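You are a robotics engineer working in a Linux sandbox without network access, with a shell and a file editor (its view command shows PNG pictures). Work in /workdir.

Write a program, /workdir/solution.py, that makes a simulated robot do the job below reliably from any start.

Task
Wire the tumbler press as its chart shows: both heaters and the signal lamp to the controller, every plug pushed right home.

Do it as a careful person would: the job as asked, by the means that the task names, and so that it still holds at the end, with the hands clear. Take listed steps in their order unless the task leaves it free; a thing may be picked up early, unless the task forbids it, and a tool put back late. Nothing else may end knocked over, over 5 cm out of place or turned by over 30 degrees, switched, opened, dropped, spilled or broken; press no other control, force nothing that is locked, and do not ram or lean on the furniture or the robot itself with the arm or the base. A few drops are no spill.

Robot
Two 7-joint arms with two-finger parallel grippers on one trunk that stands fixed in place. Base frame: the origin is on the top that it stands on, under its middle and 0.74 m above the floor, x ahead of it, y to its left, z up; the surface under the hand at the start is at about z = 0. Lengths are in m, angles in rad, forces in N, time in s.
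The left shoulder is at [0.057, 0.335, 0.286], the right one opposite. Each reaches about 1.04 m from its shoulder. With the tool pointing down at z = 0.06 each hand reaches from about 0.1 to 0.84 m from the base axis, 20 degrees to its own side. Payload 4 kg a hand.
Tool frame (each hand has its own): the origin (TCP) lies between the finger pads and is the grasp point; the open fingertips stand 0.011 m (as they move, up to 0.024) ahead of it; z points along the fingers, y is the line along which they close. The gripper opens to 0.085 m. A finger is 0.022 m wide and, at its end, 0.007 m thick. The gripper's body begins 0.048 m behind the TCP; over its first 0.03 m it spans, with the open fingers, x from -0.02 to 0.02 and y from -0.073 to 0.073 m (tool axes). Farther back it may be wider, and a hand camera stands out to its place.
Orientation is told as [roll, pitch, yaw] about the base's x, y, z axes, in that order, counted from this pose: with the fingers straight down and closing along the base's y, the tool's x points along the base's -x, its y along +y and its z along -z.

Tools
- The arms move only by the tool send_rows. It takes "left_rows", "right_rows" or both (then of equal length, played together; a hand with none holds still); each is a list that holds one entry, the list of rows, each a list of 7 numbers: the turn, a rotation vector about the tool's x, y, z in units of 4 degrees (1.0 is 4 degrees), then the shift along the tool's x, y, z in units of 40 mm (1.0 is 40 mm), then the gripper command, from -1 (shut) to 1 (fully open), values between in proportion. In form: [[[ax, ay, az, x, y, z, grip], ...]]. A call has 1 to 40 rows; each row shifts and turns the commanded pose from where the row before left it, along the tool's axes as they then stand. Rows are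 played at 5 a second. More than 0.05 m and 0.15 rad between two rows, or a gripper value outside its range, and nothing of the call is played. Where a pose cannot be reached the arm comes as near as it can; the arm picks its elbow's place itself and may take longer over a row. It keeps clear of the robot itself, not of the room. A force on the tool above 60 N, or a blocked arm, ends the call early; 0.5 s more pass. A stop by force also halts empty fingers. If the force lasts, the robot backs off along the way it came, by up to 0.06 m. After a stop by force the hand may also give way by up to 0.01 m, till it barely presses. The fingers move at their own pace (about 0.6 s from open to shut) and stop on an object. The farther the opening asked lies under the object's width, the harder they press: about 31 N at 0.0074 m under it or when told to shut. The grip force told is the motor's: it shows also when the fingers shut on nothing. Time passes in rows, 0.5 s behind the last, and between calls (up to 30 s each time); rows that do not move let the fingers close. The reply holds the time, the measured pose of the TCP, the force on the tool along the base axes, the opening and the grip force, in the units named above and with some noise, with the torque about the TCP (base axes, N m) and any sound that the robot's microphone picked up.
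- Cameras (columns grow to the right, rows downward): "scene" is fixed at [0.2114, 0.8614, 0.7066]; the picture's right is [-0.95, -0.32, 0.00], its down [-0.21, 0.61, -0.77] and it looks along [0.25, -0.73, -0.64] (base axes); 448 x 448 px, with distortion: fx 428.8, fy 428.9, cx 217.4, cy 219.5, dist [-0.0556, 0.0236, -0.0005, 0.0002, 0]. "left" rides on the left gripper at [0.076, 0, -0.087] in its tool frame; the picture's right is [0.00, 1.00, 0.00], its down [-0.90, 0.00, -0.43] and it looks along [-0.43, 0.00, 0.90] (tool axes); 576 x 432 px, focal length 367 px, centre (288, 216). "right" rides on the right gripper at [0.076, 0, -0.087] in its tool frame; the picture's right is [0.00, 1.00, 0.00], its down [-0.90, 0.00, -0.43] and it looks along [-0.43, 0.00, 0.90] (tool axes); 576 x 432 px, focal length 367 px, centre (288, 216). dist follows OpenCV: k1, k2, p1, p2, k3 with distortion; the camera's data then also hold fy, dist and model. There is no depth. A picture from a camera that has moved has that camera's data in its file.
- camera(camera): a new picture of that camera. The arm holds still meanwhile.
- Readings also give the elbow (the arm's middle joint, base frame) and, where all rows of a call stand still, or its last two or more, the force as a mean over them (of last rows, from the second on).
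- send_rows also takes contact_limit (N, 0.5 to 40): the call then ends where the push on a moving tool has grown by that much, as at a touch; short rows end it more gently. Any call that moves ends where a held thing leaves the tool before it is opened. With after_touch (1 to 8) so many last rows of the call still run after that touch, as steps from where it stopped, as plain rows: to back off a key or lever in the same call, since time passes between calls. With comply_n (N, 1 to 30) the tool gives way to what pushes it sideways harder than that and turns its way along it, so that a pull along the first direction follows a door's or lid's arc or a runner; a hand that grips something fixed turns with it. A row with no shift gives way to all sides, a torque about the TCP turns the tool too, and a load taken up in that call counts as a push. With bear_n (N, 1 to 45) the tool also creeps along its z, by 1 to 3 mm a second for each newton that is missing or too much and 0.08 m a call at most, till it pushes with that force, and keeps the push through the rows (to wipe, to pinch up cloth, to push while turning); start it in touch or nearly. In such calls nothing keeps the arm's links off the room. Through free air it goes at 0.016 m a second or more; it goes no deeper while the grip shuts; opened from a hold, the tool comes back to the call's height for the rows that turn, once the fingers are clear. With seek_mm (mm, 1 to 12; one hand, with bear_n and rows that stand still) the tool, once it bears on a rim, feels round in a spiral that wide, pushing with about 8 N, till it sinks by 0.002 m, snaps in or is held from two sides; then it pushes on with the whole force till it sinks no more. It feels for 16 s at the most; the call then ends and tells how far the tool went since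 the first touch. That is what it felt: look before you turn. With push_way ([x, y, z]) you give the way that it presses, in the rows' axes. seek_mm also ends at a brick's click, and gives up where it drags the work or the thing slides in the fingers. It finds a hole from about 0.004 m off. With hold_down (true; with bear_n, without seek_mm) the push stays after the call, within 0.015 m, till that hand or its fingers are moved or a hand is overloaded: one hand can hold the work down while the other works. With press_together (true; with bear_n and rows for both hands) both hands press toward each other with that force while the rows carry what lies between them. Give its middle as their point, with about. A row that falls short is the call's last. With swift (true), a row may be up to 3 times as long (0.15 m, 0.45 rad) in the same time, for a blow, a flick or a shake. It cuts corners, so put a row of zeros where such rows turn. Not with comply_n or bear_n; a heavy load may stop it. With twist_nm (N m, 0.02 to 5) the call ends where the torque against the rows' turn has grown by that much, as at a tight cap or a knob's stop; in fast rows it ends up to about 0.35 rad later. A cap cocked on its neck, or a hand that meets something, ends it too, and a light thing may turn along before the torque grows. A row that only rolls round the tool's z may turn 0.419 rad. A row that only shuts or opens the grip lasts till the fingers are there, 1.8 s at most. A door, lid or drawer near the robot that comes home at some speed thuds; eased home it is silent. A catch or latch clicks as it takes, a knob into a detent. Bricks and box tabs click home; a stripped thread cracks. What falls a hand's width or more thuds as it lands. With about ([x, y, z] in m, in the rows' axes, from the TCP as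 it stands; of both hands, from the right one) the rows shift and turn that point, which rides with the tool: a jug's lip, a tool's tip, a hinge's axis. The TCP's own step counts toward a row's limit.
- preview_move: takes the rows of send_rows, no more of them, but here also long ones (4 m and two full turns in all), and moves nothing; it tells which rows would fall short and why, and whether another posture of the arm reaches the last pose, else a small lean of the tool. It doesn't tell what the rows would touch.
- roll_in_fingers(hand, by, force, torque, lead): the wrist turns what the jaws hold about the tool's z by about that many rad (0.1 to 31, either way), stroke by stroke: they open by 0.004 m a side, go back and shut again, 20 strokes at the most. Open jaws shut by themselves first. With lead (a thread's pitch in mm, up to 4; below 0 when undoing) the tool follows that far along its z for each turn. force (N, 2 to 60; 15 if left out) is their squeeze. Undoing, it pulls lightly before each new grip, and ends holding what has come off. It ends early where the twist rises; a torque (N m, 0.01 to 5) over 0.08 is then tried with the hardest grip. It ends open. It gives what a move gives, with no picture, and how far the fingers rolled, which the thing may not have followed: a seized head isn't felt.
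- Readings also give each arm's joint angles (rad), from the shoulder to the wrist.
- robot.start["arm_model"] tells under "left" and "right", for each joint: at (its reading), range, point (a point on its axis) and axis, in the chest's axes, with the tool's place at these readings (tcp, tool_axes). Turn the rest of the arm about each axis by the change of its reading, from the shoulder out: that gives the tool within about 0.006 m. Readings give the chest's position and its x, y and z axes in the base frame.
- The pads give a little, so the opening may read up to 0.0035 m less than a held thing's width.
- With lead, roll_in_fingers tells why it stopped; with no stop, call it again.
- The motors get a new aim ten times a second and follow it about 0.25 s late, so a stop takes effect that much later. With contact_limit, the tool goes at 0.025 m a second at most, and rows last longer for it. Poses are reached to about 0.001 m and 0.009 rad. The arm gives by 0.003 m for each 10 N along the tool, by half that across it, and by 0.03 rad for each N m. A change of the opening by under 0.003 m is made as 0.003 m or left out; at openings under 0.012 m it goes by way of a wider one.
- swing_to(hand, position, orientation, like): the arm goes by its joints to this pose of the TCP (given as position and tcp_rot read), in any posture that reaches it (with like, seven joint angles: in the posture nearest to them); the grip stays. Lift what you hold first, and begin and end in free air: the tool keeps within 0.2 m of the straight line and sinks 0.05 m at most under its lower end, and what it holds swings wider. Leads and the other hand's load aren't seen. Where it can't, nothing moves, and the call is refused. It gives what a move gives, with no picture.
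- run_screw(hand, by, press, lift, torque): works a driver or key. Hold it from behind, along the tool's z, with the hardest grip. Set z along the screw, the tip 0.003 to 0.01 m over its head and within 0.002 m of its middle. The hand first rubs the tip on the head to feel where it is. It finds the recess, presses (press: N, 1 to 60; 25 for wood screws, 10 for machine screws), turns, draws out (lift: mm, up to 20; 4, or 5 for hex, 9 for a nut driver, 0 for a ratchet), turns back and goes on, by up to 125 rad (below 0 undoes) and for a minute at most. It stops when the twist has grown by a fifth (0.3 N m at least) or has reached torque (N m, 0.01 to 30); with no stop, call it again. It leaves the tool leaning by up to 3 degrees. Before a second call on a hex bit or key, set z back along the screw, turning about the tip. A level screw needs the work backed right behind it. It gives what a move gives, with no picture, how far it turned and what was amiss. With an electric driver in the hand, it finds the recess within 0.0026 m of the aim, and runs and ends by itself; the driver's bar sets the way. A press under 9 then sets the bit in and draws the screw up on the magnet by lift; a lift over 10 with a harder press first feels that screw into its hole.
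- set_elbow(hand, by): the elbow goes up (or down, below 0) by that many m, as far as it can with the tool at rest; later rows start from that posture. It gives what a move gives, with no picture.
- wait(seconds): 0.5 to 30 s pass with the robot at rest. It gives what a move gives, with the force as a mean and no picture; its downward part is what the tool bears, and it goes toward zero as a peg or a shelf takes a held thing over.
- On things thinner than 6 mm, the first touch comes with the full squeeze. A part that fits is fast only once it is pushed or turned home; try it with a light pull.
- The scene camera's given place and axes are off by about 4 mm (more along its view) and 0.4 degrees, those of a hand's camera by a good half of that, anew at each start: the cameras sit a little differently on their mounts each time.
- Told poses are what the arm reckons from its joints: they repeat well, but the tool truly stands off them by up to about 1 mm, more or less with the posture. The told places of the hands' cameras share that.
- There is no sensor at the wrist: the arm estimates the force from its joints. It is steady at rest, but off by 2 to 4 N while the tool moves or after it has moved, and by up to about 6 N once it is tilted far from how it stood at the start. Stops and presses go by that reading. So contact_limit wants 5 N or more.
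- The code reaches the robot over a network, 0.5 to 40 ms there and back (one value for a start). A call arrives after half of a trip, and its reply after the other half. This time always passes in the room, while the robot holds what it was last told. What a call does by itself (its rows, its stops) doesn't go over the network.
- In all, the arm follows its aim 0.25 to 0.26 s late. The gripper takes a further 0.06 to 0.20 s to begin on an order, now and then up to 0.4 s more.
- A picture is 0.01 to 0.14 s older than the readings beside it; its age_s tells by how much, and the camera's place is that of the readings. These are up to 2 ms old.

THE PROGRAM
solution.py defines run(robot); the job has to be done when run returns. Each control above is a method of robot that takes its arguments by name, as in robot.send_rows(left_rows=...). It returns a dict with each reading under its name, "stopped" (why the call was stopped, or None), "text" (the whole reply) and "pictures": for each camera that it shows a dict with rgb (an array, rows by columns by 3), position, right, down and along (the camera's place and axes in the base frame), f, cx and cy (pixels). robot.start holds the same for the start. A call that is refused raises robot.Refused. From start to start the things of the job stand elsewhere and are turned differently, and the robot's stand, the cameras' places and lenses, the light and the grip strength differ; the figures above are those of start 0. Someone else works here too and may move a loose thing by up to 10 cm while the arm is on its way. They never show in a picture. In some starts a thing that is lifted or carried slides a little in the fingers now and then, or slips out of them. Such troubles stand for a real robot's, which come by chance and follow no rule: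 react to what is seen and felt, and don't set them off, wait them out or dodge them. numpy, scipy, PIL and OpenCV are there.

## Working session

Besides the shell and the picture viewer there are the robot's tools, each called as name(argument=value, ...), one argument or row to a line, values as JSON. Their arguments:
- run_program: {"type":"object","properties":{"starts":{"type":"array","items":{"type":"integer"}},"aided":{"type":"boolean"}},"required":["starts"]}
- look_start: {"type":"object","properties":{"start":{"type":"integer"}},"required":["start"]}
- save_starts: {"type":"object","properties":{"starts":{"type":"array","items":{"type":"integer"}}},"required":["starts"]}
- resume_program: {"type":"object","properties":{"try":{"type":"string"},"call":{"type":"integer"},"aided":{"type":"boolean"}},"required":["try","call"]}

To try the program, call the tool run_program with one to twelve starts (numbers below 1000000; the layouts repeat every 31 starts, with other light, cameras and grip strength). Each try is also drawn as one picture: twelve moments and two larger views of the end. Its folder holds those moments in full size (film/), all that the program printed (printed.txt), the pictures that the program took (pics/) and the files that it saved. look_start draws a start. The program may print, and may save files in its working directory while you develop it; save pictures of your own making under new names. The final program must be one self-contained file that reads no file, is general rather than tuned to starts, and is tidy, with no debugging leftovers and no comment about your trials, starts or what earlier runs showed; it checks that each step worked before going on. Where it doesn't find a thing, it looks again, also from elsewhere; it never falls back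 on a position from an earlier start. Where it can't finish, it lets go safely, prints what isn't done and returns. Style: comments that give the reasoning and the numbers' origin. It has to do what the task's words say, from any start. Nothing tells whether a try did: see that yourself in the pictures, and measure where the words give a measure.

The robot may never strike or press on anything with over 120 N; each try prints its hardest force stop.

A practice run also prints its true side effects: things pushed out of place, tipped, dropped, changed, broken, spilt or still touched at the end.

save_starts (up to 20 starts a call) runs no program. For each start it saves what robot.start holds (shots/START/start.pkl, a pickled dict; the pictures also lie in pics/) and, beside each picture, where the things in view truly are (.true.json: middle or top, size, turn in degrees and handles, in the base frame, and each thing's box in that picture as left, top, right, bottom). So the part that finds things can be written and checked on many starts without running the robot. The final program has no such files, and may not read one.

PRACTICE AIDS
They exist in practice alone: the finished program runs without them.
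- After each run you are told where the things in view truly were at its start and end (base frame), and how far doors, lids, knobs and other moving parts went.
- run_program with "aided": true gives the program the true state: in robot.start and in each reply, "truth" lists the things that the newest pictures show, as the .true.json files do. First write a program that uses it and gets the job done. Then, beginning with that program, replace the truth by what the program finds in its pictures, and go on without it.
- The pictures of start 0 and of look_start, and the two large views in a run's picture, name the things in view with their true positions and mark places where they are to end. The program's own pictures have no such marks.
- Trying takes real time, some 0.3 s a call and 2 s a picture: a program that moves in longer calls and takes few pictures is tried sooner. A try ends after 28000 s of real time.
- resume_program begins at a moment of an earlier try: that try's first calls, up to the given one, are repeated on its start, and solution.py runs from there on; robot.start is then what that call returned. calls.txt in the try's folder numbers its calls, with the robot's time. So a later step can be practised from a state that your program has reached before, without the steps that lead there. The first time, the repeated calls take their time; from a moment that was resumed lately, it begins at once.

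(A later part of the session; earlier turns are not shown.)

```bash
cd /workdir && cat src/p2_press.py src/p3_see.py
```

```text
# ---------------------------------------------------------------------------
# Finding the press, and the camera's true mount
# ---------------------------------------------------------------------------

def rough_press(pictures):
    """The press frame to about 0.02 m, from the blue and the orange heater base, or None.

    Each place on the table is scored by how much of a heater-sized ring round it
    shows that colour, summed over the pictures. The best pair of places that lie
    the heaters' distance apart wins, which rules out other blue or orange things.
    """
    places = grid(np.arange(-0.1, 1.0, 0.01), np.arange(-0.7, 0.7, 0.01), [0.0])[:, :, 0]
    ring = [[0.05 * math.cos(a), 0.05 * math.sin(a), z]
            for a in np.arange(12) * math.pi / 6 for z in (0.02, 0.045, 0.07)]
    votes = np.zeros((2, *places.shape[:2]))
    for picture in pictures:
        pixels = picture.project(places[:, :, None] + ring)
        hsv = cv2.cvtColor(picture.rgb, cv2.COLOR_RGB2HSV)
        votes[0] += sample(cv2.inRange(hsv, (103, 85, 30), (122, 255, 255)) / 255, pixels).mean(-1)
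        votes[1] += sample(cv2.inRange(hsv, (5, 160, 70), (13, 255, 255)) / 255, pixels).mean(-1)
    blue, orange = ndimage.gaussian_filter(votes, (0, 1, 1)).reshape(2, -1)
    best_blue, best_orange = np.argsort(-blue)[:1500], np.argsort(-orange)[:1500]
    a, b = places.reshape(-1, 3)[best_blue], places.reshape(-1, 3)[best_orange]
    apart = np.linalg.norm(a[:, None] - b, axis=-1)
    score = np.sqrt(blue[best_blue, None] * orange[best_orange])
    score *= np.exp(-((apart - 0.585) / 0.08) ** 2)
    i, j = np.unravel_index(score.argmax(), score.shape)
    if score[i, j] < 0.2:
        return None
    row = b[j] - a[i]
    axes = turned(math.atan2(-row[0], row[1]))
    # The origin lies 0.25 along the row from heater A's middle, and 0.058 in front of it.
    return Pose(a[i] + row * 0.25 / 0.585 + axes[:, 0] * 0.058, axes)


def finger_edges(opening):
    """Points on the outline of the fully open fingertips, as the hand's camera sees it,
    each with a second point along its edge and one inside the finger (tool frame)."""
    inner, outer = opening / 2, opening / 2 + 0.0067
    edges = (((0.011, inner + 0.002, 0.0082), (0.011, inner + 0.006, 0.0082), 4),
             ((0.007, inner, 0.0111), (-0.006, inner, 0.0111), 8),
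             ((-0.0105, inner, 0.003), (-0.0105, inner, -0.018), 12),
             ((0.011, outer, 0.0065), (0.011, outer, 0.001), 5))
    one = np.array([[point, point + 0.1 * np.subtract(b, a), (0, inner + 0.004, 0)]
                    for a, b, count in edges for point in np.linspace(a, b, count)])
    return np.concatenate([one, one * [1, -1, 1]]).transpose(1, 0, 2)


def see_fingers(picture):
    """Where the dark fingers' outline lies against the table: points, pixels, normals."""
    light = cv2.GaussianBlur(picture.rgb.max(2).astype(np.float32), (0, 0), 0.7)
    edges = finger_edges(picture.opening)
    on, along, inside = picture.project(edges, NOMINAL_MOUNT)
    normals = (along - on)[:, ::-1] * [1, -1]
    normals *= np.sign(((on - inside) * normals).sum(1, keepdims=True))
    normals /= np.linalg.norm(normals, axis=1, keepdims=True)
    # The mount is off by some millimetres: first the best shift, then each edge by itself.
    shifts = grid(*[np.arange(-0.009, 0.0091, 0.0006)] * 3).reshape(-1, 1, 3)
    tries = picture.project(edges[0] + shifts, NOMINAL_MOUNT)
    contrast = sample(light, tries + 2 * normals) - sample(light, tries - 2 * normals)
    on = tries[contrast.mean(1).argmax()]
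    steps = np.arange(-4, 4.01, 0.25)
    profile = sample(light, on[:, None] + steps[:, None] * normals[:, None])
    slope = np.maximum(np.diff(profile), 0) ** 2 + 1e-9
    offset = slope @ (steps[1:] + steps[:-1]) / 2 / slope.sum(1)
    clear = profile[:, -4:].mean(1) > 1.5 * profile[:, :4].mean(1) + 10
    return edges[0][clear], (on + offset[:, None] * normals)[clear], normals[clear]


FACE_PIXEL = 0.0005


def plate_pattern(kind):
    """A socket from the front: a pale plate of 25 by 20 mm with the dark hole for the pin."""
    y, z = np.meshgrid(np.arange(-128, 129) * FACE_PIXEL / 4, np.arange(-104, 105) * FACE_PIXEL / 4)
    plate = np.hypot(np.maximum(abs(y) - 0.0095, 0), np.maximum(abs(z) - 0.007, 0)) < 0.003
    if kind.round:
        hole = np.hypot(y, z) < kind.pin_width / 2 + 0.0008
    else:
        hole = (abs(y) < 0.0067) & (abs(z) < 0.0033)
    return cv2.GaussianBlur(np.float32(plate & ~hole), (0, 0), 4)[::4, ::4]


def plate_match(picture, camera, kind, y, half_width, half_height):
    """How well a socket plate fits at places round (y, SOCKET_Z) on the press's front."""
    rows, columns = (round(half / FACE_PIXEL) for half in (half_height + 0.013, half_width + 0.016))
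    places = grid(np.arange(-rows, rows + 1), np.arange(-columns, columns + 1)) * FACE_PIXEL
    pixels = picture.project(places @ [Z, Y] + [0, y, SOCKET_Z], camera)
    front = sample(picture.rgb.min(2).astype(np.float32), pixels)
    return np.nan_to_num(cv2.matchTemplate(front, plate_pattern(kind), cv2.TM_CCOEFF_NORMED))


def line_up_sockets(pictures):
    """The shift and turn of the frame that puts the whole row of sockets on plates."""
    tries = grid(np.arange(-0.04, 0.041, 0.002), np.arange(-0.04, 0.041, 0.002),
                 np.arange(-0.12, 0.121, 0.007)).reshape(-1, 3)
    row = np.array([socket.y for socket in SOCKETS])
    x = tries[:, :1] - row * np.sin(tries[:, 2:])
    y = tries[:, 1:2] + row * np.cos(tries[:, 2:])
    score = 0
    for picture in pictures:
        fit = plate_match(picture, picture.camera, HEAT, 0.045, 0.385, 0.047)
        fit = cv2.dilate(np.maximum(fit - 0.4, 0), np.ones((7, 7)))
        eye = picture.camera.p
        t = eye[0] / (eye[0] - x)      # where the ray to each socket meets the plane x = 0
        met = np.stack([eye[1] + t * (y - eye[1]) - 0.045, (1 - t) * (eye[2] - SOCKET_Z)], -1)
        score = score + sample(fit, met / FACE_PIXEL + np.array(fit.shape[::-1]) // 2).sum(1)
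    best = tries[score.argmax()]
    return Pose([best[0], best[1], 0], turned(best[2]))


def see_socket(picture, camera, socket):
    """The pixel of a socket's middle, if it shows above the fingers; else None."""
    column, row = picture.project([0, socket.y, SOCKET_Z], camera)
    if not (25 < column < 551 and 20 < row < 262):
        return None
    fit = plate_match(picture, camera, socket.kind, socket.y, 0.006, 0.006)
    i, j = np.unravel_index(fit.argmax(), fit.shape)
    if fit[i, j] < 0.7 or not (0 < i < len(fit) - 1 and 0 < j < len(fit) - 1):
        return None
    dz, dy = ((k + (a - c) / (2 * (a - 2 * b + c)) - len(fit) // 2) * FACE_PIXEL
              for k, (a, b, c) in ((i, fit[i - 1:i + 2, j]), (j, fit[i, j - 1:j + 2])))
    return picture.project([0, socket.y + dy, SOCKET_Z + dz], camera)


# Views of the sockets: the camera's place, its turn from facing the press, its lean.
SOCKET_VIEWS = (((0.18, -0.08, 0.2), 0.55, 0.45), ((0.16, -0.17, 0.2), 0.1, 0.35),
                ((0.19, 0.02, 0.2), 0.0, 0.45), ((0.18, 0.17, 0.2), -0.5, 0.45),
                ((0.16, 0.28, 0.2), -0.1, 0.35))


def measure_press(arm):
    """Refine arm.frame and arm.mount together; True if the fit is sound.

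    The told mount is off by more than a socket forgives. The fingers' outline ties
    the camera to the tool, and the sockets seen from five places tie it to the press.
    """
    arm.go(arm.viewpoint((0.19, 0.03, 0.25), math.pi, -0.35))
    close_up = arm.picture()
    points, pixels, normals = see_fingers(close_up)
    if len(points) < 25:
        return False

    def mount(v):
        return NOMINAL_MOUNT @ Pose(v[:3], Rotation.from_rotvec(v[3:6]).as_matrix())

    def mount_misfit(v):
        outline = ((close_up.project(points, mount(v)) - pixels) * normals).sum(1)
        return np.r_[outline, v[:6] / 0.01]     # a weak pull toward the told mount

    first = least_squares(lambda v: np.r_[mount_misfit(v), v[3:] / 0.004], np.zeros(6),
                          loss="soft_l1").x
    arm.mount = mount(first)
    pictures = []
    for place, turn, lean in SOCKET_VIEWS:
        arm.go(arm.viewpoint(place, math.pi + turn, lean))
        pictures.append(arm.picture())
    shift = line_up_sockets(pictures)
    seen = [(picture, socket, see_socket(picture, shift.inverse() @ picture.camera, socket))
            for picture in pictures for socket in SOCKETS]
    seen = [sighting for sighting in seen if sighting[2] is not None]
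    if len({socket for _, socket, _ in seen}) < 7:
        return False

    def press(v):
        return shift @ Pose([v[6], v[7], 0], turned(v[8]))

    def socket_misfit(v):
        return np.concatenate([
            picture.project(press(v) @ [0, socket.y, SOCKET_Z], picture.tool @ mount(v)) - pixel
            for picture, socket, pixel in seen])

    best = least_squares(lambda v: np.r_[mount_misfit(v), 0.5 * socket_misfit(v)],
                         np.r_[first, 0, 0, 0], x_scale=0.001, loss="soft_l1", f_scale=0.3).x
    arm.mount, arm.frame = mount(best), arm.frame @ press(best)
    return np.median(abs(socket_misfit(best))) < 1.0


def find_press(robot):
    """Look for the press, park the arm that is not needed and return the other."""
    readings = dict(robot.start)
    arms = [Arm(robot, side, readings) for side in ("left", "right")]
    pictures = [Picture(data) for data in robot.start["pictures"].values()]
    for ahead, aside, lean in ((0.36, 0.2, -0.2), (0.45, 0.3, -0.1), (0.3, 0.2, -0.4)):
        for arm in arms:
            arm.go(Pose([*arm.pose.p[:2], 0.42], arm.pose.R),
                   Pose([ahead, aside * arm.sign, 0.42], hand_axes(0, lean)))
        pictures += [arm.picture() for arm in arms]
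        frame = rough_press(pictures)
        if frame:
            break
    else:
        raise Trouble("the press is nowhere to be seen")
    # Only the arm on the side away from which the sockets face can turn its hand to them.
    idle, arm = arms if frame.heading > 0 else arms[::-1]
    idle.go(Pose([0.3, 0.6 * idle.sign, 0.42], hand_axes(0.6 * idle.sign)),
            Pose([0.0, 0.72 * idle.sign, 0.36], hand_axes(1.5 * idle.sign)))
    arm.frame = frame
    for _ in range(3):
        arm.swing(Pose([0.12, 0, 0.4], hand_axes(math.pi, -0.2)))
        if measure_press(arm):
            return arm
        pictures.append(Picture(robot.camera(camera="scene")["pictures"]["scene"]))
        arm.go(Pose([0.15, 0, 0.42], hand_axes(math.pi, 0.2)))
        pictures.append(Picture(robot.camera(camera=arm.side)["pictures"][arm.side]))
        arm.frame = rough_press(pictures) or frame
    raise Trouble("the sockets could not be measured")


# ---------------------------------------------------------------------------
# Seeing plugs
# ---------------------------------------------------------------------------

@dataclass(eq=False)
class Plug:
    """A plug's pose has its origin in the middle of the body and x along the pin."""
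    kind: Kind
    pose: Pose
    fit: float = 0.0


def plug_part(kind, part):
    """Points that span the "body", "boot" or "pin" of a plug."""
    if part == "body" and not kind.round:
        half = np.array([BODY, kind.width, kind.height]) / 2     # with edges bevelled by 1.7 mm
        return np.array([signs * (half - 0.0017 * (1 - axis)) for axis in np.eye(3)
                         for signs in itertools.product((-1, 1), repeat=3)])
    if part == "boot":
        ends = ((-BODY / 2 - BOOT, 0.006, 0.006), (-BODY / 2, 0.008, 0.008))
    elif part == "pin":
        height = kind.pin_width if kind.round else 0.0045
        ends = [(x, kind.pin_width, height) for x in (BODY / 2, BODY / 2 + kind.pin)]
    else:
        ends = [(x, kind.width - 0.0005, kind.height - 0.0005) for x in (-BODY / 2, BODY / 2)]
    if kind.round or part == "boot":
        rim = [(math.cos(a), math.sin(a)) for a in np.arange(24) * math.pi / 12]
    else:
        rim = list(itertools.product((-1, 1), repeat=2))
    return np.array([(x, y * w / 2, z * h / 2) for x, w, h in ends for y, z in rim])


PARTS = {(kind, part): plug_part(kind, part) for kind in KINDS for part in ("body", "boot", "pin")}
BOOT_END = np.array([-BODY / 2 - BOOT, 0, 0])

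# A plan of the table in front of the press and beside its ends.
PLAN_PIXEL = 0.001
PLAN = grid(np.arange(-0.1, 0.26, PLAN_PIXEL), np.arange(-0.64, 0.68, PLAN_PIXEL), [0.0])[:, :, 0]


def plan_cells(points):
    return (np.asarray(points)[..., 1::-1] - PLAN[0, 0, 1::-1]) / PLAN_PIXEL


def plan_line(points):
    return np.int32(plan_cells(points).round())


def on_plan(image, points):
    return sample(image, plan_cells(points).round())


def seated_pose(socket):
    return Pose([BODY / 2, socket.y, SOCKET_Z], turned(math.pi))


def area_sum(image):
    """A function that sums the image inside a convex outline, to a fraction of a pixel:
    on each of 48 scan lines it takes the difference of the row's running sum."""
    running = np.pad(np.cumsum(image, 1, float) - image / 2, ((0, 0), (0, 200)), "edge")
    steps = (np.arange(48)[:, None] + 0.5) / 48

    def inside(outline):
        (columns, rows), (right, down) = outline.T, (np.roll(outline, -1, 0) - outline).T
        lines = rows.min() + steps * np.ptp(rows)
        t = (lines - rows) / np.where(down == 0, 1e-9, down)
        cuts = np.where((t >= 0) & (t <= 1), columns + t * right, np.nan)
        ends = [np.column_stack([end(cuts, axis=1), lines]) for end in (np.nanmin, np.nanmax)]
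        return (sample(running, ends[1]) - sample(running, ends[0])).mean() * np.ptp(rows)
    return inside


def descend(cost, start=(0, 0, 0)):
    """The nearest minimum of a cost of three numbers, for each of which 1 is a fair step."""
    return minimize(cost, start, method="Nelder-Mead", options=dict(
        initial_simplex=start + np.vstack([np.zeros(3), np.eye(3)]), xatol=0.04, fatol=0.5)).x


def search(cost, *ranges):
    """The lowest of the minima that lie nearest to the three best points of a grid."""
    return min((descend(cost, start) for start in sorted(grid(*ranges).reshape(-1, 3), key=cost)[:3]), key=cost)


class View:
    """A hand's picture, sorted into the three leads' colours, black and bare table."""

    def __init__(self, picture, column, seated=()):
        self.picture = picture
        sections = finger_sections(picture.opening)
        self.fingers = picture.covered([picture.tool @ (np.concatenate(pair) * [1, side, 1])
                                        for pair in zip(sections, sections[1:]) for side in (1, -1)], 3)
        plugs = picture.covered([seated_pose(socket) @ PARTS[socket.kind, part]
                                 for socket in seated for part in ("body", "boot")], 3)
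        self.table = self.table_pixels(column) & ~self.fingers
        self.open = self.table & ~plugs

        # Colours count against the table's, which takes out exposure and colour cast.
        rgb = cv2.GaussianBlur(picture.rgb.astype(np.float32), (0, 0), 0.8)
        table = rgb[self.open] if self.open.sum() > 5000 else rgb.reshape(-1, 3)
        table = table[np.argsort(table.sum(1))[int(0.3 * len(table)):int(0.7 * len(table))]]
        self.rgb = rgb / np.median(table, axis=0)
        red, green, blue = cv2.split(self.rgb)
        light = self.rgb.mean(2)
        # Closing over 50 mm wipes out leads and leaves the table with its soft shadows.
        size = int(0.05 * picture.focal[0] / picture.camera.p[2]) | 1
        ground = cv2.morphologyEx(cv2.GaussianBlur(light, (0, 0), 1.5), cv2.MORPH_CLOSE,
                                  np.ones((size, size))) + 1e-3
        # Red and yellow plugs measure 0.5 on their scales. Grey ones are 0.06 bluer than
        # the table, as its highlights are, but darker; shadows are darker but warmer.
        bluish = cv2.GaussianBlur((blue - red) / (blue + red + 0.05), (0, 0), 0.8)
        self.black = ramp(self.rgb.max(2) / ground, 0.5, 0.33)
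        self.colour = {
            HEAT: ramp((red - green) / (red + green + 0.05), 0.14, 0.3),
            PROBE: ramp((green - blue) / (green + blue + 0.05), 0.16, 0.34),
            LAMP: (ramp(bluish, 0.008, 0.03) * ramp(light / ground, 0.96, 0.88)
                   * ramp(light / ground, 0.25, 0.35))}

    def table_pixels(self, column):
        """Where the picture shows table rather than the press, the floor or the column."""
        eye, rays = self.picture.camera.p, self.picture.rays()
        run = rays[..., :2] * eye[2] / np.maximum(-rays[..., 2:], 1e-3)
        x, y = np.moveaxis(eye[:2] + run, -1, 0)
        front_y = eye[1] + run[..., 1] * eye[0] / np.maximum(eye[0] - x, 1e-3)
        beside = (np.maximum(y, front_y) < -0.325) | (np.minimum(y, front_y) > 0.42)
        to_column = column[:2] - eye[:2]
        nearest = np.clip(run @ to_column / ((run ** 2).sum(-1) + 1e-9), 0, 1)[..., None] * run
        return (((x > 0) | beside) & (x > -0.15) & (x < TABLE_EDGE + 0.005) & (abs(y) < 0.7)
                & (np.linalg.norm(nearest - to_column, axis=-1) > 0.056))

    def evidence(self, kind, where):
        """Sums, over an outline, of what speaks for a plug's body and for its boot.
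        What another lead, the fingers or the press may hide counts neither way."""
        own = self.colour[kind]
        others = sum(self.colour[k] for k in KINDS if k is not kind)
        return (area_sum(np.clip(2 * own + 0.9 * others - 1, -1, 1) * where),
                area_sum(np.clip(2 * self.black + own + others - 1, -1, 1) * where))

    def sharpness(self, kind, where):
        """A function that scores a plug's pose by how the picture lightens outward across
        its outlines. By Gauss's theorem that is the gradient's divergence summed inside."""
        def across(light):
            right, down = np.gradient(light, axis=1), np.gradient(light, axis=0)
            scale = where / np.maximum(np.hypot(right, down), 0.12)     # no edge counts over 1
            return area_sum(np.gradient(right * scale, axis=1) + np.gradient(down * scale, axis=0))

        # Bodies are dark in their weakest colour, the boot even in its strongest.
        body, boot = across(self.rgb.min(2)), across(self.rgb.max(2))
        # The metal pin, seen over the body's front edge, may be dark or as bright as the table.
        nose = PARTS[kind, "pin"].copy()
        nose[:len(nose) // 2, 2] = kind.height / 2 - 0.001
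        outline = self.picture.outline
        return lambda pose: (body(outline(pose @ PARTS[kind, "body"])) + max(body(outline(pose @ nose)), 0)
                             + boot(outline(pose @ PARTS[kind, "boot"])))

    def plugs(self, kind):
        """The plugs of a kind that lie on the table."""
        own = self.colour[kind] * self.open
        body, boot = self.evidence(kind, self.open)
        cable = cv2.dilate(own, np.ones((5, 5)))
        found = []
        for start in self.blobs(kind, own):
            fits = [self.fit_lying(kind, start + [0, 0, turn], body, boot, cable)
                    for turn in (0, math.pi)]
            found.append(max(fits, key=lambda plug: plug.fit))
        return [plug for plug in found if plug.fit > 0.45]

    def blobs(self, kind, own):
        """(x, y, heading) of the places where a body-sized patch is mostly of its colour.
        A cable alone fills a third of such a patch."""
        plan = sample(own, self.picture.project(PLAN + Z * kind.height / 2))
        offsets = grid(*[np.arange(-15, 16) * PLAN_PIXEL] * 2)
        headings = np.arange(12) * math.pi / 12
        shares = []
        for heading in headings:
            patch = (abs(offsets @ turned(heading)[:2, :2]) < [0.013, 0.45 * kind.width]).all(-1)
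            shares.append(cv2.filter2D(plan, -1, patch / patch.sum()))
        share = cv2.GaussianBlur(np.max(shares, axis=0), (0, 0), 1.5)
        peaks = np.argwhere((share > 0.48) & (share == cv2.dilate(share, np.ones((11, 11)))))
        peaks = sorted(peaks, key=lambda peak: -share[tuple(peak)])[:10]
        return [np.array([*PLAN[i, j, :2], headings[np.argmax([s[i, j] for s in shares])]])
                for i, j in peaks]

    def fit_lying(self, kind, start, body, boot, cable):
        """Fit a lying plug's outline from start. The black boot with the cable behind it
        tells the rear from the front, and a plug from two cables side by side."""
        def pose(v):
            return Pose([*(start[:2] + v[:2] * 0.004), kind.height / 2], turned(start[2] + v[2] * 0.2))

        def outlines(v):
            return [self.picture.outline(pose(v) @ PARTS[kind, part]) for part in ("body", "boot")]

        def misfit(v):
            body_line, boot_line = outlines(v)
            return -body(body_line) - boot(boot_line)

        best = descend(misfit)
        body_line, boot_line = outlines(best)
        line = np.linspace(0.026, 0.034, 5)[:, None] * X
        behind, ahead = (sample(cable, self.picture.project(pose(best) @ (line * side))).mean()
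                         for side in (-1, 1))
        return Plug(kind, pose(best), 0.7 * body(body_line) / cv2.contourArea(body_line)
                    + 0.3 * boot(boot_line) / cv2.contourArea(boot_line) + 0.15 * (behind - ahead))

    def refind(self, plug):
        """A lying plug's pose from close by, or None if it is no longer there. It goes by
        edges, as colour misses the shaded rear face and fades in the hand's shadow."""
        sharpness = self.sharpness(plug.kind, ~self.fingers)

        def pose(v):
            return plug.pose @ Pose([0.001 * v[0], 0.001 * v[1], 0], turned(0.04 * v[2]))

        def cost(v):
            return 3 * math.sqrt(1 + np.dot(v, v)) - sharpness(pose(v))

        best = pose(search(cost, np.arange(-6, 7, 2), np.arange(-6, 7, 1.5), np.arange(-6, 7, 2)))
        outline = self.picture.outline(best @ PARTS[plug.kind, "body"])
        share = area_sum(self.colour[plug.kind])(outline) / cv2.contourArea(outline)
        dbg("refind", round(share, 2), round(sharpness(best)))  # DEV
        # Even in shadow a true fit scores 75 for its edges, and half of it has the colour.
        return Plug(plug.kind, best, plug.fit) if sharpness(best) + 100 * share > 115 else None

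    def on_cable(self, kind, place):
        """Whether a cable of this kind lies within 4 mm of a place on the table. In the
        hand's shadow a grey one loses its tint, but stays half as bright as the table."""
        near = self.picture.project(grid(*[np.arange(-0.004, 0.0041, 0.001)] * 2, [0.003]) + [*place[:2], 0])
        light = sample(self.rgb.mean(2), near)
        return light.min() < 0.62 * light.max() if kind is LAMP else sample(self.colour[kind], near).max() > 0.5

    def held(self, kind, expected):
        """How the plug sits between the pads (tool frame), or None if it does not show.
        It can only have slid or tipped in their plane. Depth along the camera's ray shows
        poorly, so of equal fits the one nearest to the expected pose wins."""
        sharpness = self.sharpness(kind, ~self.fingers)

        def pose(v):
            return expected @ Pose([0.001 * v[0], 0, 0.001 * v[1]], turned(0, 0.04 * v[2]))

        def cost(v):
            return 3 * math.sqrt(1 + np.square(v) @ [1.5, 1, 0.7]) - sharpness(self.picture.tool @ pose(v))

        best = search(cost, np.arange(-8, 9, 2), np.arange(-8, 7, 2), np.arange(-9, 10, 1.5))
        dbg("in hand", best.round(1), round(sharpness(self.picture.tool @ pose(best))))  # DEV
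        # The outline is about 150 pixels long; a true fit scores 100 or more.
        return pose(best) if sharpness(self.picture.tool @ pose(best)) > 65 else None

    def looks_home(self, socket):
        """Whether a plug shows in the socket, less than 2 mm proud (one that has not snapped
        in stands out by 4). Only its rear half counts, which is seen against the table."""
        sharpness = self.sharpness(socket.kind, self.table)
        gap = max(np.arange(-0.002, socket.kind.pin, 0.0005),
                  key=lambda gap: sharpness(seated_pose(socket).shifted(gap * X)))
        pose = seated_pose(socket).shifted(gap * X)
        outline = self.picture.outline(pose @ PARTS[socket.kind, "body"])
        share = area_sum(self.colour[socket.kind] * self.table)(outline) / (area_sum(1.0 * self.table)(outline) + 1)
        if gap > 0.0012 or not (share > 0.55 or sharpness(pose) > 25): dbg("gap", socket.name, round(gap * 1000, 1), round(share, 2), round(sharpness(pose)))  # DEV
        return gap < 0.0018 and (share > 0.55 or sharpness(pose) > 25)
```

```bash
cd /workdir && cat src/p4_cables.py src/p5_plan.py
```

```text
# ---------------------------------------------------------------------------
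# Seeing cables
# ---------------------------------------------------------------------------

LINK = 0.004        # a cable's course is a chain of points (x, y) this far apart


class Cables:
    """A plan of where the cables of each colour lie, from views with the plugs found in them."""

    def __init__(self, looks):
        pixels = [view.picture.project(PLAN + 0.003 * Z) for view, _ in looks]
        slants = []
        for (view, _), places in zip(looks, pixels):
            eye = view.picture.camera.p
            slants.append(np.where(sample(view.open.astype(np.float32), places) > 0.99,
                                   np.linalg.norm((PLAN - eye)[..., :2], axis=-1) / eye[2], np.inf))
        steepest = np.min(slants, axis=0)
        self.unseen = np.isinf(steepest)
        self.colour = {kind: np.zeros(steepest.shape, np.float32) for kind in KINDS}
        for (view, plugs), places, slant in zip(looks, pixels, slants):
            margin = round(0.0024 * view.picture.focal[0] / view.picture.camera.p[2])
            for kind in KINDS:
                # Pins and boots pass for grey, so all plugs are left out of the grey map.
                parts = [plug.pose @ PARTS[plug.kind, part] for plug in plugs
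                         for part in ("body",) * (plug.kind is kind) + ("boot", "pin") * (kind is LAMP)]
                cable = sample(view.colour[kind] * ~view.picture.covered(parts, margin), places)
                # The steepest view tells best. Views overlap a little, as a hanging cable
                # seems to lie farther off in each and might else fall between two.
                self.colour[kind] = np.maximum(self.colour[kind], cable * (slant < steepest + 0.12))

    def take_over(self, newer, place):
        """Use a newer plan round a place, as far as it shows the table there."""
        told = ~newer.unseen & (np.linalg.norm((PLAN - place)[..., :2], axis=-1) < 0.04)
        for kind in KINDS:
            self.colour[kind][told] = newer.colour[kind][told]

    def others(self, kind):
        return np.max([self.colour[other] for other in KINDS if other is not kind], axis=0)

    def follow(self, plug):
        """A cable's course from its plug on: a beam search for the smooth line, as long as the
        cable, that keeps best to its colour. Where it may be hidden costs less than bare table."""
        own = cv2.GaussianBlur(self.colour[plug.kind], (0, 0), 1.0)
        reward = np.minimum(2.6 * own + 0.8 * np.maximum(self.others(plug.kind), self.unseen), 2)
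        turns = np.array([-0.32, -0.14, -0.05, 0, 0.05, 0.14, 0.32])
        lines = (plug.pose @ BOOT_END)[None, None, :2]
        headings, scores = np.array([plug.pose.heading + math.pi]), np.zeros(1)
        for _ in range(round(CABLE_LENGTH / LINK) - 2):
            parent = np.repeat(np.arange(len(lines)), len(turns))
            headings = (headings[:, None] + turns).ravel()
            tips = lines[parent, -1] + LINK * np.column_stack([np.cos(headings), np.sin(headings)])
            scores = (scores[:, None] - 7 * turns ** 2).ravel() + sample(reward, plan_cells(tips))
            # Of lines that have come to the same place and heading, only the best goes on.
            order = np.argsort(-scores)
            states = np.column_stack([tips / 0.002, headings / 0.15]).round()[order]
            kept = order[np.sort(np.unique(states, axis=0, return_index=True)[1])[:250]]
            lines = np.concatenate([lines[parent[kept]], tips[kept, None]], 1)
            headings, scores = headings[kept], scores[kept]
        return lines[0]

    def beneath(self, kind, course):
        """Which points of a course are hidden by a cable of another colour."""
        return (on_plan(self.colour[kind], course) < 0.5) & (on_plan(self.others(kind), course) > 0.5)


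def crossings(a, b):
    """The numbers of the links of line a that cross line b."""
    def sides(line, points):
        along, to = np.diff(line, axis=0)[:, None], points - line[:-1, None]
        return along[..., 0] * to[..., 1] > along[..., 1] * to[..., 0]
    return np.nonzero(np.diff(sides(a, b), axis=1) & np.diff(sides(b, a), axis=1).T)[0]


# ---------------------------------------------------------------------------
# Where the hand has room
# ---------------------------------------------------------------------------

HOVER = 0.035       # the hand comes straight down on things from this height


@lru_cache(maxsize=None)
def hand_points(opening):
    """Points on the hand's outside, a few millimetres apart along the fingers (tool frame)."""
    sections = finger_sections(opening)
    finger = np.concatenate([np.linspace(a, b, 5) for a, b in zip(sections, sections[1:])])
    finger = np.concatenate([finger, (finger[:, :2] + finger[:, 2:]) / 2], 1).reshape(-1, 3)
    wrist = [(radius * math.cos(a), radius * math.sin(a), z) for a in np.arange(12) * math.pi / 6
             for z, radius in ((-0.085, 0.04), (-0.115, 0.04), (-0.15, 0.047), (-0.2, 0.047),
                               (-0.25, 0.047), (-0.31, 0.055))]
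    # The box at the gripper's front, the camera behind it and the wrist's vision module.
    boxes = (((-0.056, -0.017, -0.115), (-0.03, 0.017, -0.073)),
             ((0.07, -0.025, -0.115), (0.105, 0.025, -0.075)),
             ((0.04, -0.047, -0.16), (0.085, 0.047, -0.125)))
    fittings = [grid(*np.linspace(low, high, 3).T).reshape(-1, 3) for low, high in boxes]
    return np.concatenate([finger, finger * [1, -1, 1], wrist, *fittings])


class Room:
    """Tells whether the arm can hold a pose without touching the press or seated plugs."""

    def __init__(self, arm, seated):
        self.arm, self.shoulder = arm, arm.shoulder
        # A seated plug counts with its boot and the first, stiff bit of cable.
        plugs = [[[0, s.y - s.kind.width / 2, SOCKET_Z - 0.008],
                  [BODY + BOOT + 0.008, s.y + s.kind.width / 2, SOCKET_Z + 0.008]] for s in seated]
        self.boxes = np.concatenate([BOXES, np.reshape(plugs, (-1, 2, 3))])
        self.cylinders = np.array([*CYLINDERS, (*arm.other_shoulder[:2], 0.056, 0.4)])

    def clearance(self, points):
        points = points[:, None]
        outside = np.maximum(np.maximum(self.boxes[:, 0] - points, points - self.boxes[:, 1]), 0)
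        radial = np.linalg.norm(points[..., :2] - self.cylinders[:, :2], axis=-1) - self.cylinders[:, 2]
        above = points[..., 2] - self.cylinders[:, 3]
        return min(np.linalg.norm(outside, axis=-1).min(),
                   np.hypot(np.maximum(radial, 0), np.maximum(above, 0)).min())

    def stretch(self, tool):
        """How far the wrist is from the shoulder. At 0.739 the arm is straight, and rests on the chart."""
        return np.linalg.norm(tool @ WRIST - self.shoulder)

    def reaches(self, tool):
        """The last joint is at zero when the hand faces the shoulder; it turns 3.05
        either way, of which the elbow's posture may use up some."""
        x, y, _ = tool @ WRIST - self.shoulder
        twist = self.arm.angles(tool)[0] - self.arm.sign * math.pi - math.atan2(y, x)
        return self.stretch(tool) < 0.715 and abs(twist) < 2.5

    def free(self, tool, opening, margin=0.004):
        return self.clearance(tool @ hand_points(round(opening, 3))) > margin

    def allows(self, tool, opening, margin=0.004):
        return self.reaches(tool) and self.free(tool, opening, margin)

    def admits(self, tool, opening, margin=0.004):
        """The hand can also come down on the pose from above."""
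        return self.allows(tool, opening, margin) and self.allows(tool.shifted(HOVER * Z), opening, margin)

    def route(self, goal, level):
        """A way to goal with the TCP no lower than level in between: the first that keeps
        clear and within reach, of ways that lead ever farther from the press, nearer to its
        middle, and higher. The hand turns on the way across, or after it, or before it."""
        start = self.arm.pose
        opening = max(self.arm.opening, self.arm.read("grip_width"))
        longest = max(0.727, self.stretch(start) + 0.003)

        def margin(pose):
            """Straight over the start and the goal, the room is what it is."""
            away = min(np.linalg.norm((pose.p - end.p)[:2]) for end in (start, goal))
            return np.interp(away, (0.02, 0.05), (0.0005, 0.01))

        for up, out, inward, turn in itertools.product((0, 0.06, 0.15, 0.3), (-1, 0.08, 0.11, 0.14),
                                                       (0, 0.06, 0.12), range(3)):
            ends = [Pose([*pose.p[:2], max(pose.p[2], level + up)], pose.R) for pose in (start, goal)]
            first, last = (Pose(np.maximum(pose.p, [out, -1, 0]) - inward * np.sign(pose.p[1]) * Y, pose.R)
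                           for pose in ends)
            way = [ends[0], first, (first, Pose(last.p, first.R), Pose(first.p, last.R))[turn], last, ends[1], goal]
            way = [b for a, b in zip([start] + way, way)
                   if b is goal or np.linalg.norm(a.p - b.p) > 0.002 or a.angle_to(b) > 0.01]
            if all(self.stretch(pose) < longest and self.free(pose, opening, margin(pose))
                   for pose in self.arm.between(start, way, 0.015)):
                return way
        raise Trouble("there is no free way for the hand")


# ---------------------------------------------------------------------------
# Ways to take a plug, and poses to push it in or lay it down
# ---------------------------------------------------------------------------

SIDE_PLAY = 0.009       # the jaws' opening beyond the plug's width
END_OPENING = 0.039
PINCH_OPENING = 0.017
DIVIDE = -0.024         # between the sockets of heater A's leads and all the others


@dataclass
class Grip:
    """A way to take hold. A plug is pushed in held deep by its "sides". One that lies
    too near the press or among cables for that is first moved to a clear place: by the
    very "tips" of the fingers, by its "ends", or dragged by its "cable".

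    tool is the hand's pose in the plug's frame; for a drag, in the press frame. Costs
    are a rough count of risk: 0 for a sound grip in the open, over 10 for a desperate one.
    """
    by: str
    tool: Pose
    opening: float
    cost: float
    pull: np.ndarray = None


def held_pose(ahead, down, lean):
    """The pose, in the tool frame, of a plug that the pads hold by its sides."""
    return Pose([-ahead, 0, down], hand_axes(0, lean).T)


def fingertips_at(place, lowest, axes, opening):
    """The tool pose with the middle between the fingertips over place and the lowest
    corner of a tip at the height lowest."""
    corners = finger_sections(opening)[0]
    drop = (np.concatenate([corners, corners * [1, -1, 1]]) @ axes.T)[:, 2].min()
    middle = axes @ [0, 0, corners[0, 2]]
    return Pose([place[0] - middle[0], place[1] - middle[1], lowest - drop], axes)


def patch(along, across):
    """Points, 1 mm apart, of a rectangle and its mirror image on the plug's other side."""
    one = grid(np.arange(*along, 0.001), np.arange(*across, 0.001), [0.0]).reshape(-1, 3)
    return np.concatenate([one, one * [1, -1, 1]])


def seat(room, socket, held, margin=0.001):
    """The tool pose with the held plug right home, or None if the arm cannot do it.
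    A round plug may be rolled, which brings the wrist nearer to the shoulder."""
    opening = socket.kind.width + SIDE_PLAY
    for roll in (0, 0.17, -0.17, 0.35, -0.35, 0.5, -0.5) if socket.kind.round else (0,):
        tool = seated_pose(socket) @ Pose(R=turned(0, 0, roll)) @ held.inverse()
        if (room.free(tool, opening, margin) and room.allows(tool.shifted(0.02 * X), opening, margin + 0.002)
                and room.reaches(tool.shifted((0.01 + 4 * margin) * X))
                and (tool @ hand_points(round(opening, 3)))[:, 2].min() > 0.015):
            return tool
    return None


def stage(room, tool):
    """Where a plug is checked before it goes to its seat: over the table, with the hand
    upright so that the arm reaches, and clear of the other arm's column."""
    for inward in (0, 0.02, 0.04, 0.06):
        pose = Pose(tool.p + [0.085, -math.copysign(inward, tool.p[1]), 0.005], hand_axes(math.pi))
        if room.allows(pose, 0.02, 0.015):
            break
    return pose


def rear_push(room, socket):
    """The tool pose with the pads' front edges on the rear face of a plug that is right home,
    down to 2.5 mm under its middle; or None."""
    for margin, lean in itertools.product((0.007, 0.003), (0.05, 0.1, 0.18, 0.25, 0.32)):
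        axes = hand_axes(0, lean)
        edge = axes @ [-0.011, 0, FINGERTIP]
        tool = seat(room, socket, Pose([-BODY / 2, 0, -0.0025] - edge, axes).inverse(), margin)
        if tool:
            return tool
    return None


def covering(clutter, plug):
    """The cost of what lies across a plug. On the body it would be pinched along with it. A cable
    on the table most likely runs under the pin; a hanging one would be carried to the socket on it."""
    kind = plug.kind
    body = on_plan(clutter, plug.pose @ patch((-0.013, 0.0135), (0, kind.width / 2 - 0.001)))
    pin = on_plan(clutter, plug.pose @ patch((0.015, 0.015 + kind.pin), (0, kind.pin_width / 2 + 0.003)))
    return 12 * ramp((body > 0).mean(), 0.03, 0.08) + 2 * ((pin > 0).mean() > 0.15) + 9 * (pin.max() > 0.02)


def side_grip(room, clutter, socket, plug):
    """The best grip on the plug's sides from which it can be pushed in, or None."""
    kind = plug.kind
    opening = kind.width + SIDE_PLAY
    swept = on_plan(clutter, plug.pose @ patch((-0.014, 0.0105), (kind.width / 2, opening / 2 + 0.009)))
    by, lowest, cost = "sides", 0.0013, covering(clutter, plug)
    if (swept > 0).sum() > 6:
        # The tips can stay above a cable if they still get under the plug's widest line.
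        beside = np.sort(swept)[-5]
        if beside + 0.0007 < (kind.height / 2 - 0.0015 if kind.round else 0.007):
            by, lowest, cost = "tips", beside + 0.0007, cost + 3
        else:
            cost += 9 if beside < 0.006 else 14
    # Upright fingers hold best; a lean clears the heaters and, like a roll, adds reach.
    rolls = (0, 0.12, -0.12) if kind.round and by == "sides" else (0,)
    ways = itertools.product((0.1, 0.18, 0.25, 0.32, 0.4, 0.48, 0.56), rolls)
    for lean, roll in sorted(ways, key=lambda way: way[0] + 2 * abs(way[1])):
        # The pads end 5 mm short of the body's front, so that they stay off the press.
        tool = fingertips_at((-0.002, 0), lowest - 0.004 * abs(roll) - kind.height / 2,
                             hand_axes(0, lean, roll), opening)
        if room.admits(plug.pose @ tool, opening) and seat(room, socket, as_gripped(tool.inverse()), 0.004):
            return Grip(by, tool, opening, cost + 8 * abs(roll) + 4 * max(lean - 0.3, 0))
    return None


def as_gripped(plug_in_tool):
    """Closing pads centre a plug and turn it parallel to themselves."""
    (x, _, z), axis = plug_in_tool.p, plug_in_tool.R[:, 0]
    return held_pose(-x, z, math.atan2(axis[2], -axis[0]))


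def end_grip(room, clutter, plug):
    """The best grip on the plug's end faces, just over its pin and its boot, or None."""
    under_tips = on_plan(clutter, plug.pose @ patch((-0.028, 0.028), (0, 0.012)))
    cost = 5 + covering(clutter, plug) + 10 * ((under_tips > 0.006).sum() > 6)
    ways = itertools.product((1, -1), (0.1, 0.22, 0.34, 0.46, 0.58, -0.1, -0.3, -0.45),
                             (0, 0.005, -0.005))
    for side, lean, aside in sorted(ways, key=lambda way: abs(way[1] - 0.05) + 60 * abs(way[2])
                                    + 0.2 * way[0] * -plug.pose.R[1, 0]):
        tool = fingertips_at((0, aside), 0.001 - 0.011 * abs(lean),
                             hand_axes(side * math.pi / 2, lean), END_OPENING)
        if room.admits(plug.pose @ tool, END_OPENING, 0.002):
            return Grip("ends", tool, END_OPENING, cost)
    return None


def crowding(clutter):
    """In plan, from 0 where a plug would lie clear to about 1 among other things."""
    return 2 * cv2.GaussianBlur(cv2.dilate(np.float32(clutter > 0), np.ones((5, 5))), (0, 0), 11)


def astray(socket, y):
    """How far y lies over among the other group's leads.

    The spans of heater A's two leads overlap, and so do those of the other three. Within a
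    group, leads may be hooked round each other and still reach; across the groups they cannot.
    """
    return (y - DIVIDE) * np.sign(DIVIDE - socket.y)


def anchor(socket):
    """Where the cable of a seated plug begins to bend, in plan."""
    return np.array([BODY + BOOT + 0.015, socket.y])


def cable_drag(room, clutter, socket, course, caught, tethered):
    """The best way to pinch the cable and drag the plug to a clear place, or None.
    The pinch is beyond link number caught, so that the plug slides out from under there."""
    crowd = crowding(clutter)
    headings = np.arange(20) * math.pi / 10
    lengths = np.arange(1, 25)[:, None] * 0.01
    pulls = lengths[..., None] * np.column_stack([np.cos(headings), np.sin(headings)])
    body = course[0] + (course[0] - course[1]) * (BOOT + BODY / 2) / LINK
    options = []
    for link in range(max(4, caught + 6), len(course) - (28 if tethered else 4), 2):
        along = course[link + 2] - course[link - 2]
        spot = Pose([*course[link], 0], turned(math.atan2(along[1], along[0])))
        if (on_plan(clutter, spot @ patch((-0.013, 0.013), (0, PINCH_OPENING / 2 + 0.01))) > 0).sum() > 4:
            continue
        # Each piece of a dragged cable follows the one before it.
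        chain = np.vstack([course[link::-3], body])
        gaps = np.linalg.norm(np.diff(chain, axis=0), axis=1)
        chain, places = np.repeat(chain[:, None], len(headings), 1), []
        ends = course[link] + pulls
        for end in ends:
            chain[0] = end
            for i, gap in enumerate(gaps):
                trail = chain[i + 1] - chain[i]
                chain[i + 1] = chain[i] + trail * np.minimum(gap / np.linalg.norm(trail, axis=1), 1)[:, None]
            places.append(chain[-1].copy())
        places = np.array(places)
        x, y = places[..., 0], places[..., 1]
        moved = np.linalg.norm(places - body, axis=-1)
        cost = (4 + 6 * on_plan(crowd, places) + 100 * np.maximum(abs(x - 0.135) - 0.06, 0)
                + 150 * np.maximum(0.035 + (caught > 0) * (caught * LINK + 0.03) - moved, 0)
                + 50 * np.maximum(astray(socket, y) + 0.03, 0) + 3 * abs(y - socket.y)
                + 5 * lengths + 5 * link * LINK + 0.6 * np.cumsum(on_plan(crowd, ends), axis=0))
        cost[ends[..., 0] > TABLE_EDGE - 0.025] = np.inf
        if tethered:        # the bends at the seated plug and round the finger take up 70 mm
            cost[np.linalg.norm(ends - anchor(partner(socket)), axis=-1)
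                 > CABLE_LENGTH - link * LINK - 0.07] = np.inf
        options += [(cost.flat[i], spot, np.r_[pulls.reshape(-1, 2)[i], 0]) for i in np.argsort(cost, None)[:12]]
    for cost, spot, pull in sorted(options, key=lambda option: option[0]):
        for lean, turn in itertools.product((0, 0.15, -0.15), (math.pi, 0)) if cost < 25 else ():
            tool = spot @ fingertips_at((0, 0), 0, hand_axes(turn, lean), PINCH_OPENING)
            if all(room.admits(tool.shifted(t * pull), PINCH_OPENING) for t in (0, 1, 0.33, 0.67)):
                return Grip("cable", tool, PINCH_OPENING, cost, pull)
    return None


def bow(socket, far_end):
    """How a cable will lie once its plug is seated: straight out, then round to its far end."""
    t = np.linspace(0, 1, 50)[:, None]
    for depth in np.arange(0.14, 0.3, 0.01):
        line = (1 - t) ** 3 * [BODY + BOOT, socket.y] + 3 * t * (1 - t) * [depth, socket.y] + t ** 3 * far_end
        if np.linalg.norm(np.diff(line, axis=0), axis=1).sum() > CABLE_LENGTH - 0.02:
            break
    return line


def landing(room, clutter, socket, now, held, opening, tethered):
    """A clear place near now (the plug's pose) from which a side grip works: the tool's
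    pose with the plug lying there, or None."""
    kind = socket.kind
    places = grid(np.arange(0.07, TABLE_EDGE - 0.04, 0.008), np.arange(-0.14, 0.141, 0.008) + now.p[1],
                  [kind.height / 2]).reshape(-1, 3)
    cost = (1.5 * on_plan(crowding(clutter), places) + 2 * np.linalg.norm((places - now.p)[:, :2], axis=1)
            + abs(places[:, 1] - socket.y) + 3 * np.maximum(astray(socket, places[:, 1]) + 0.02, 0))
    if tethered:
        cost[np.linalg.norm(places[:, :2] - anchor(partner(socket)), axis=1) > CABLE_LENGTH - 0.04] = np.inf
    # Turn the plug as little as possible, toward the press, so that its cable stays calm.
    way = np.sign(wrap(math.pi - now.heading))
    for i in np.argsort(cost)[:250]:
        for turn in (0, 0.8, 1.2, 1.7) if np.isfinite(cost[i]) else ():
            tool = Pose(places[i], turned(now.heading + way * turn)) @ held.inverse()
            # It may come to rest a little nearer to the press, and its cable may turn it back.
            rests = (Pose(places[i] - 0.008 * X, turned(now.heading + way * kept))
                     for kept in {turn, max(turn - 0.5, 0)})
            if room.admits(tool, opening, 0.008) and all(side_grip(room, clutter, socket, Plug(kind, pose))
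                                                         for pose in rests):
                return tool
    return None
```

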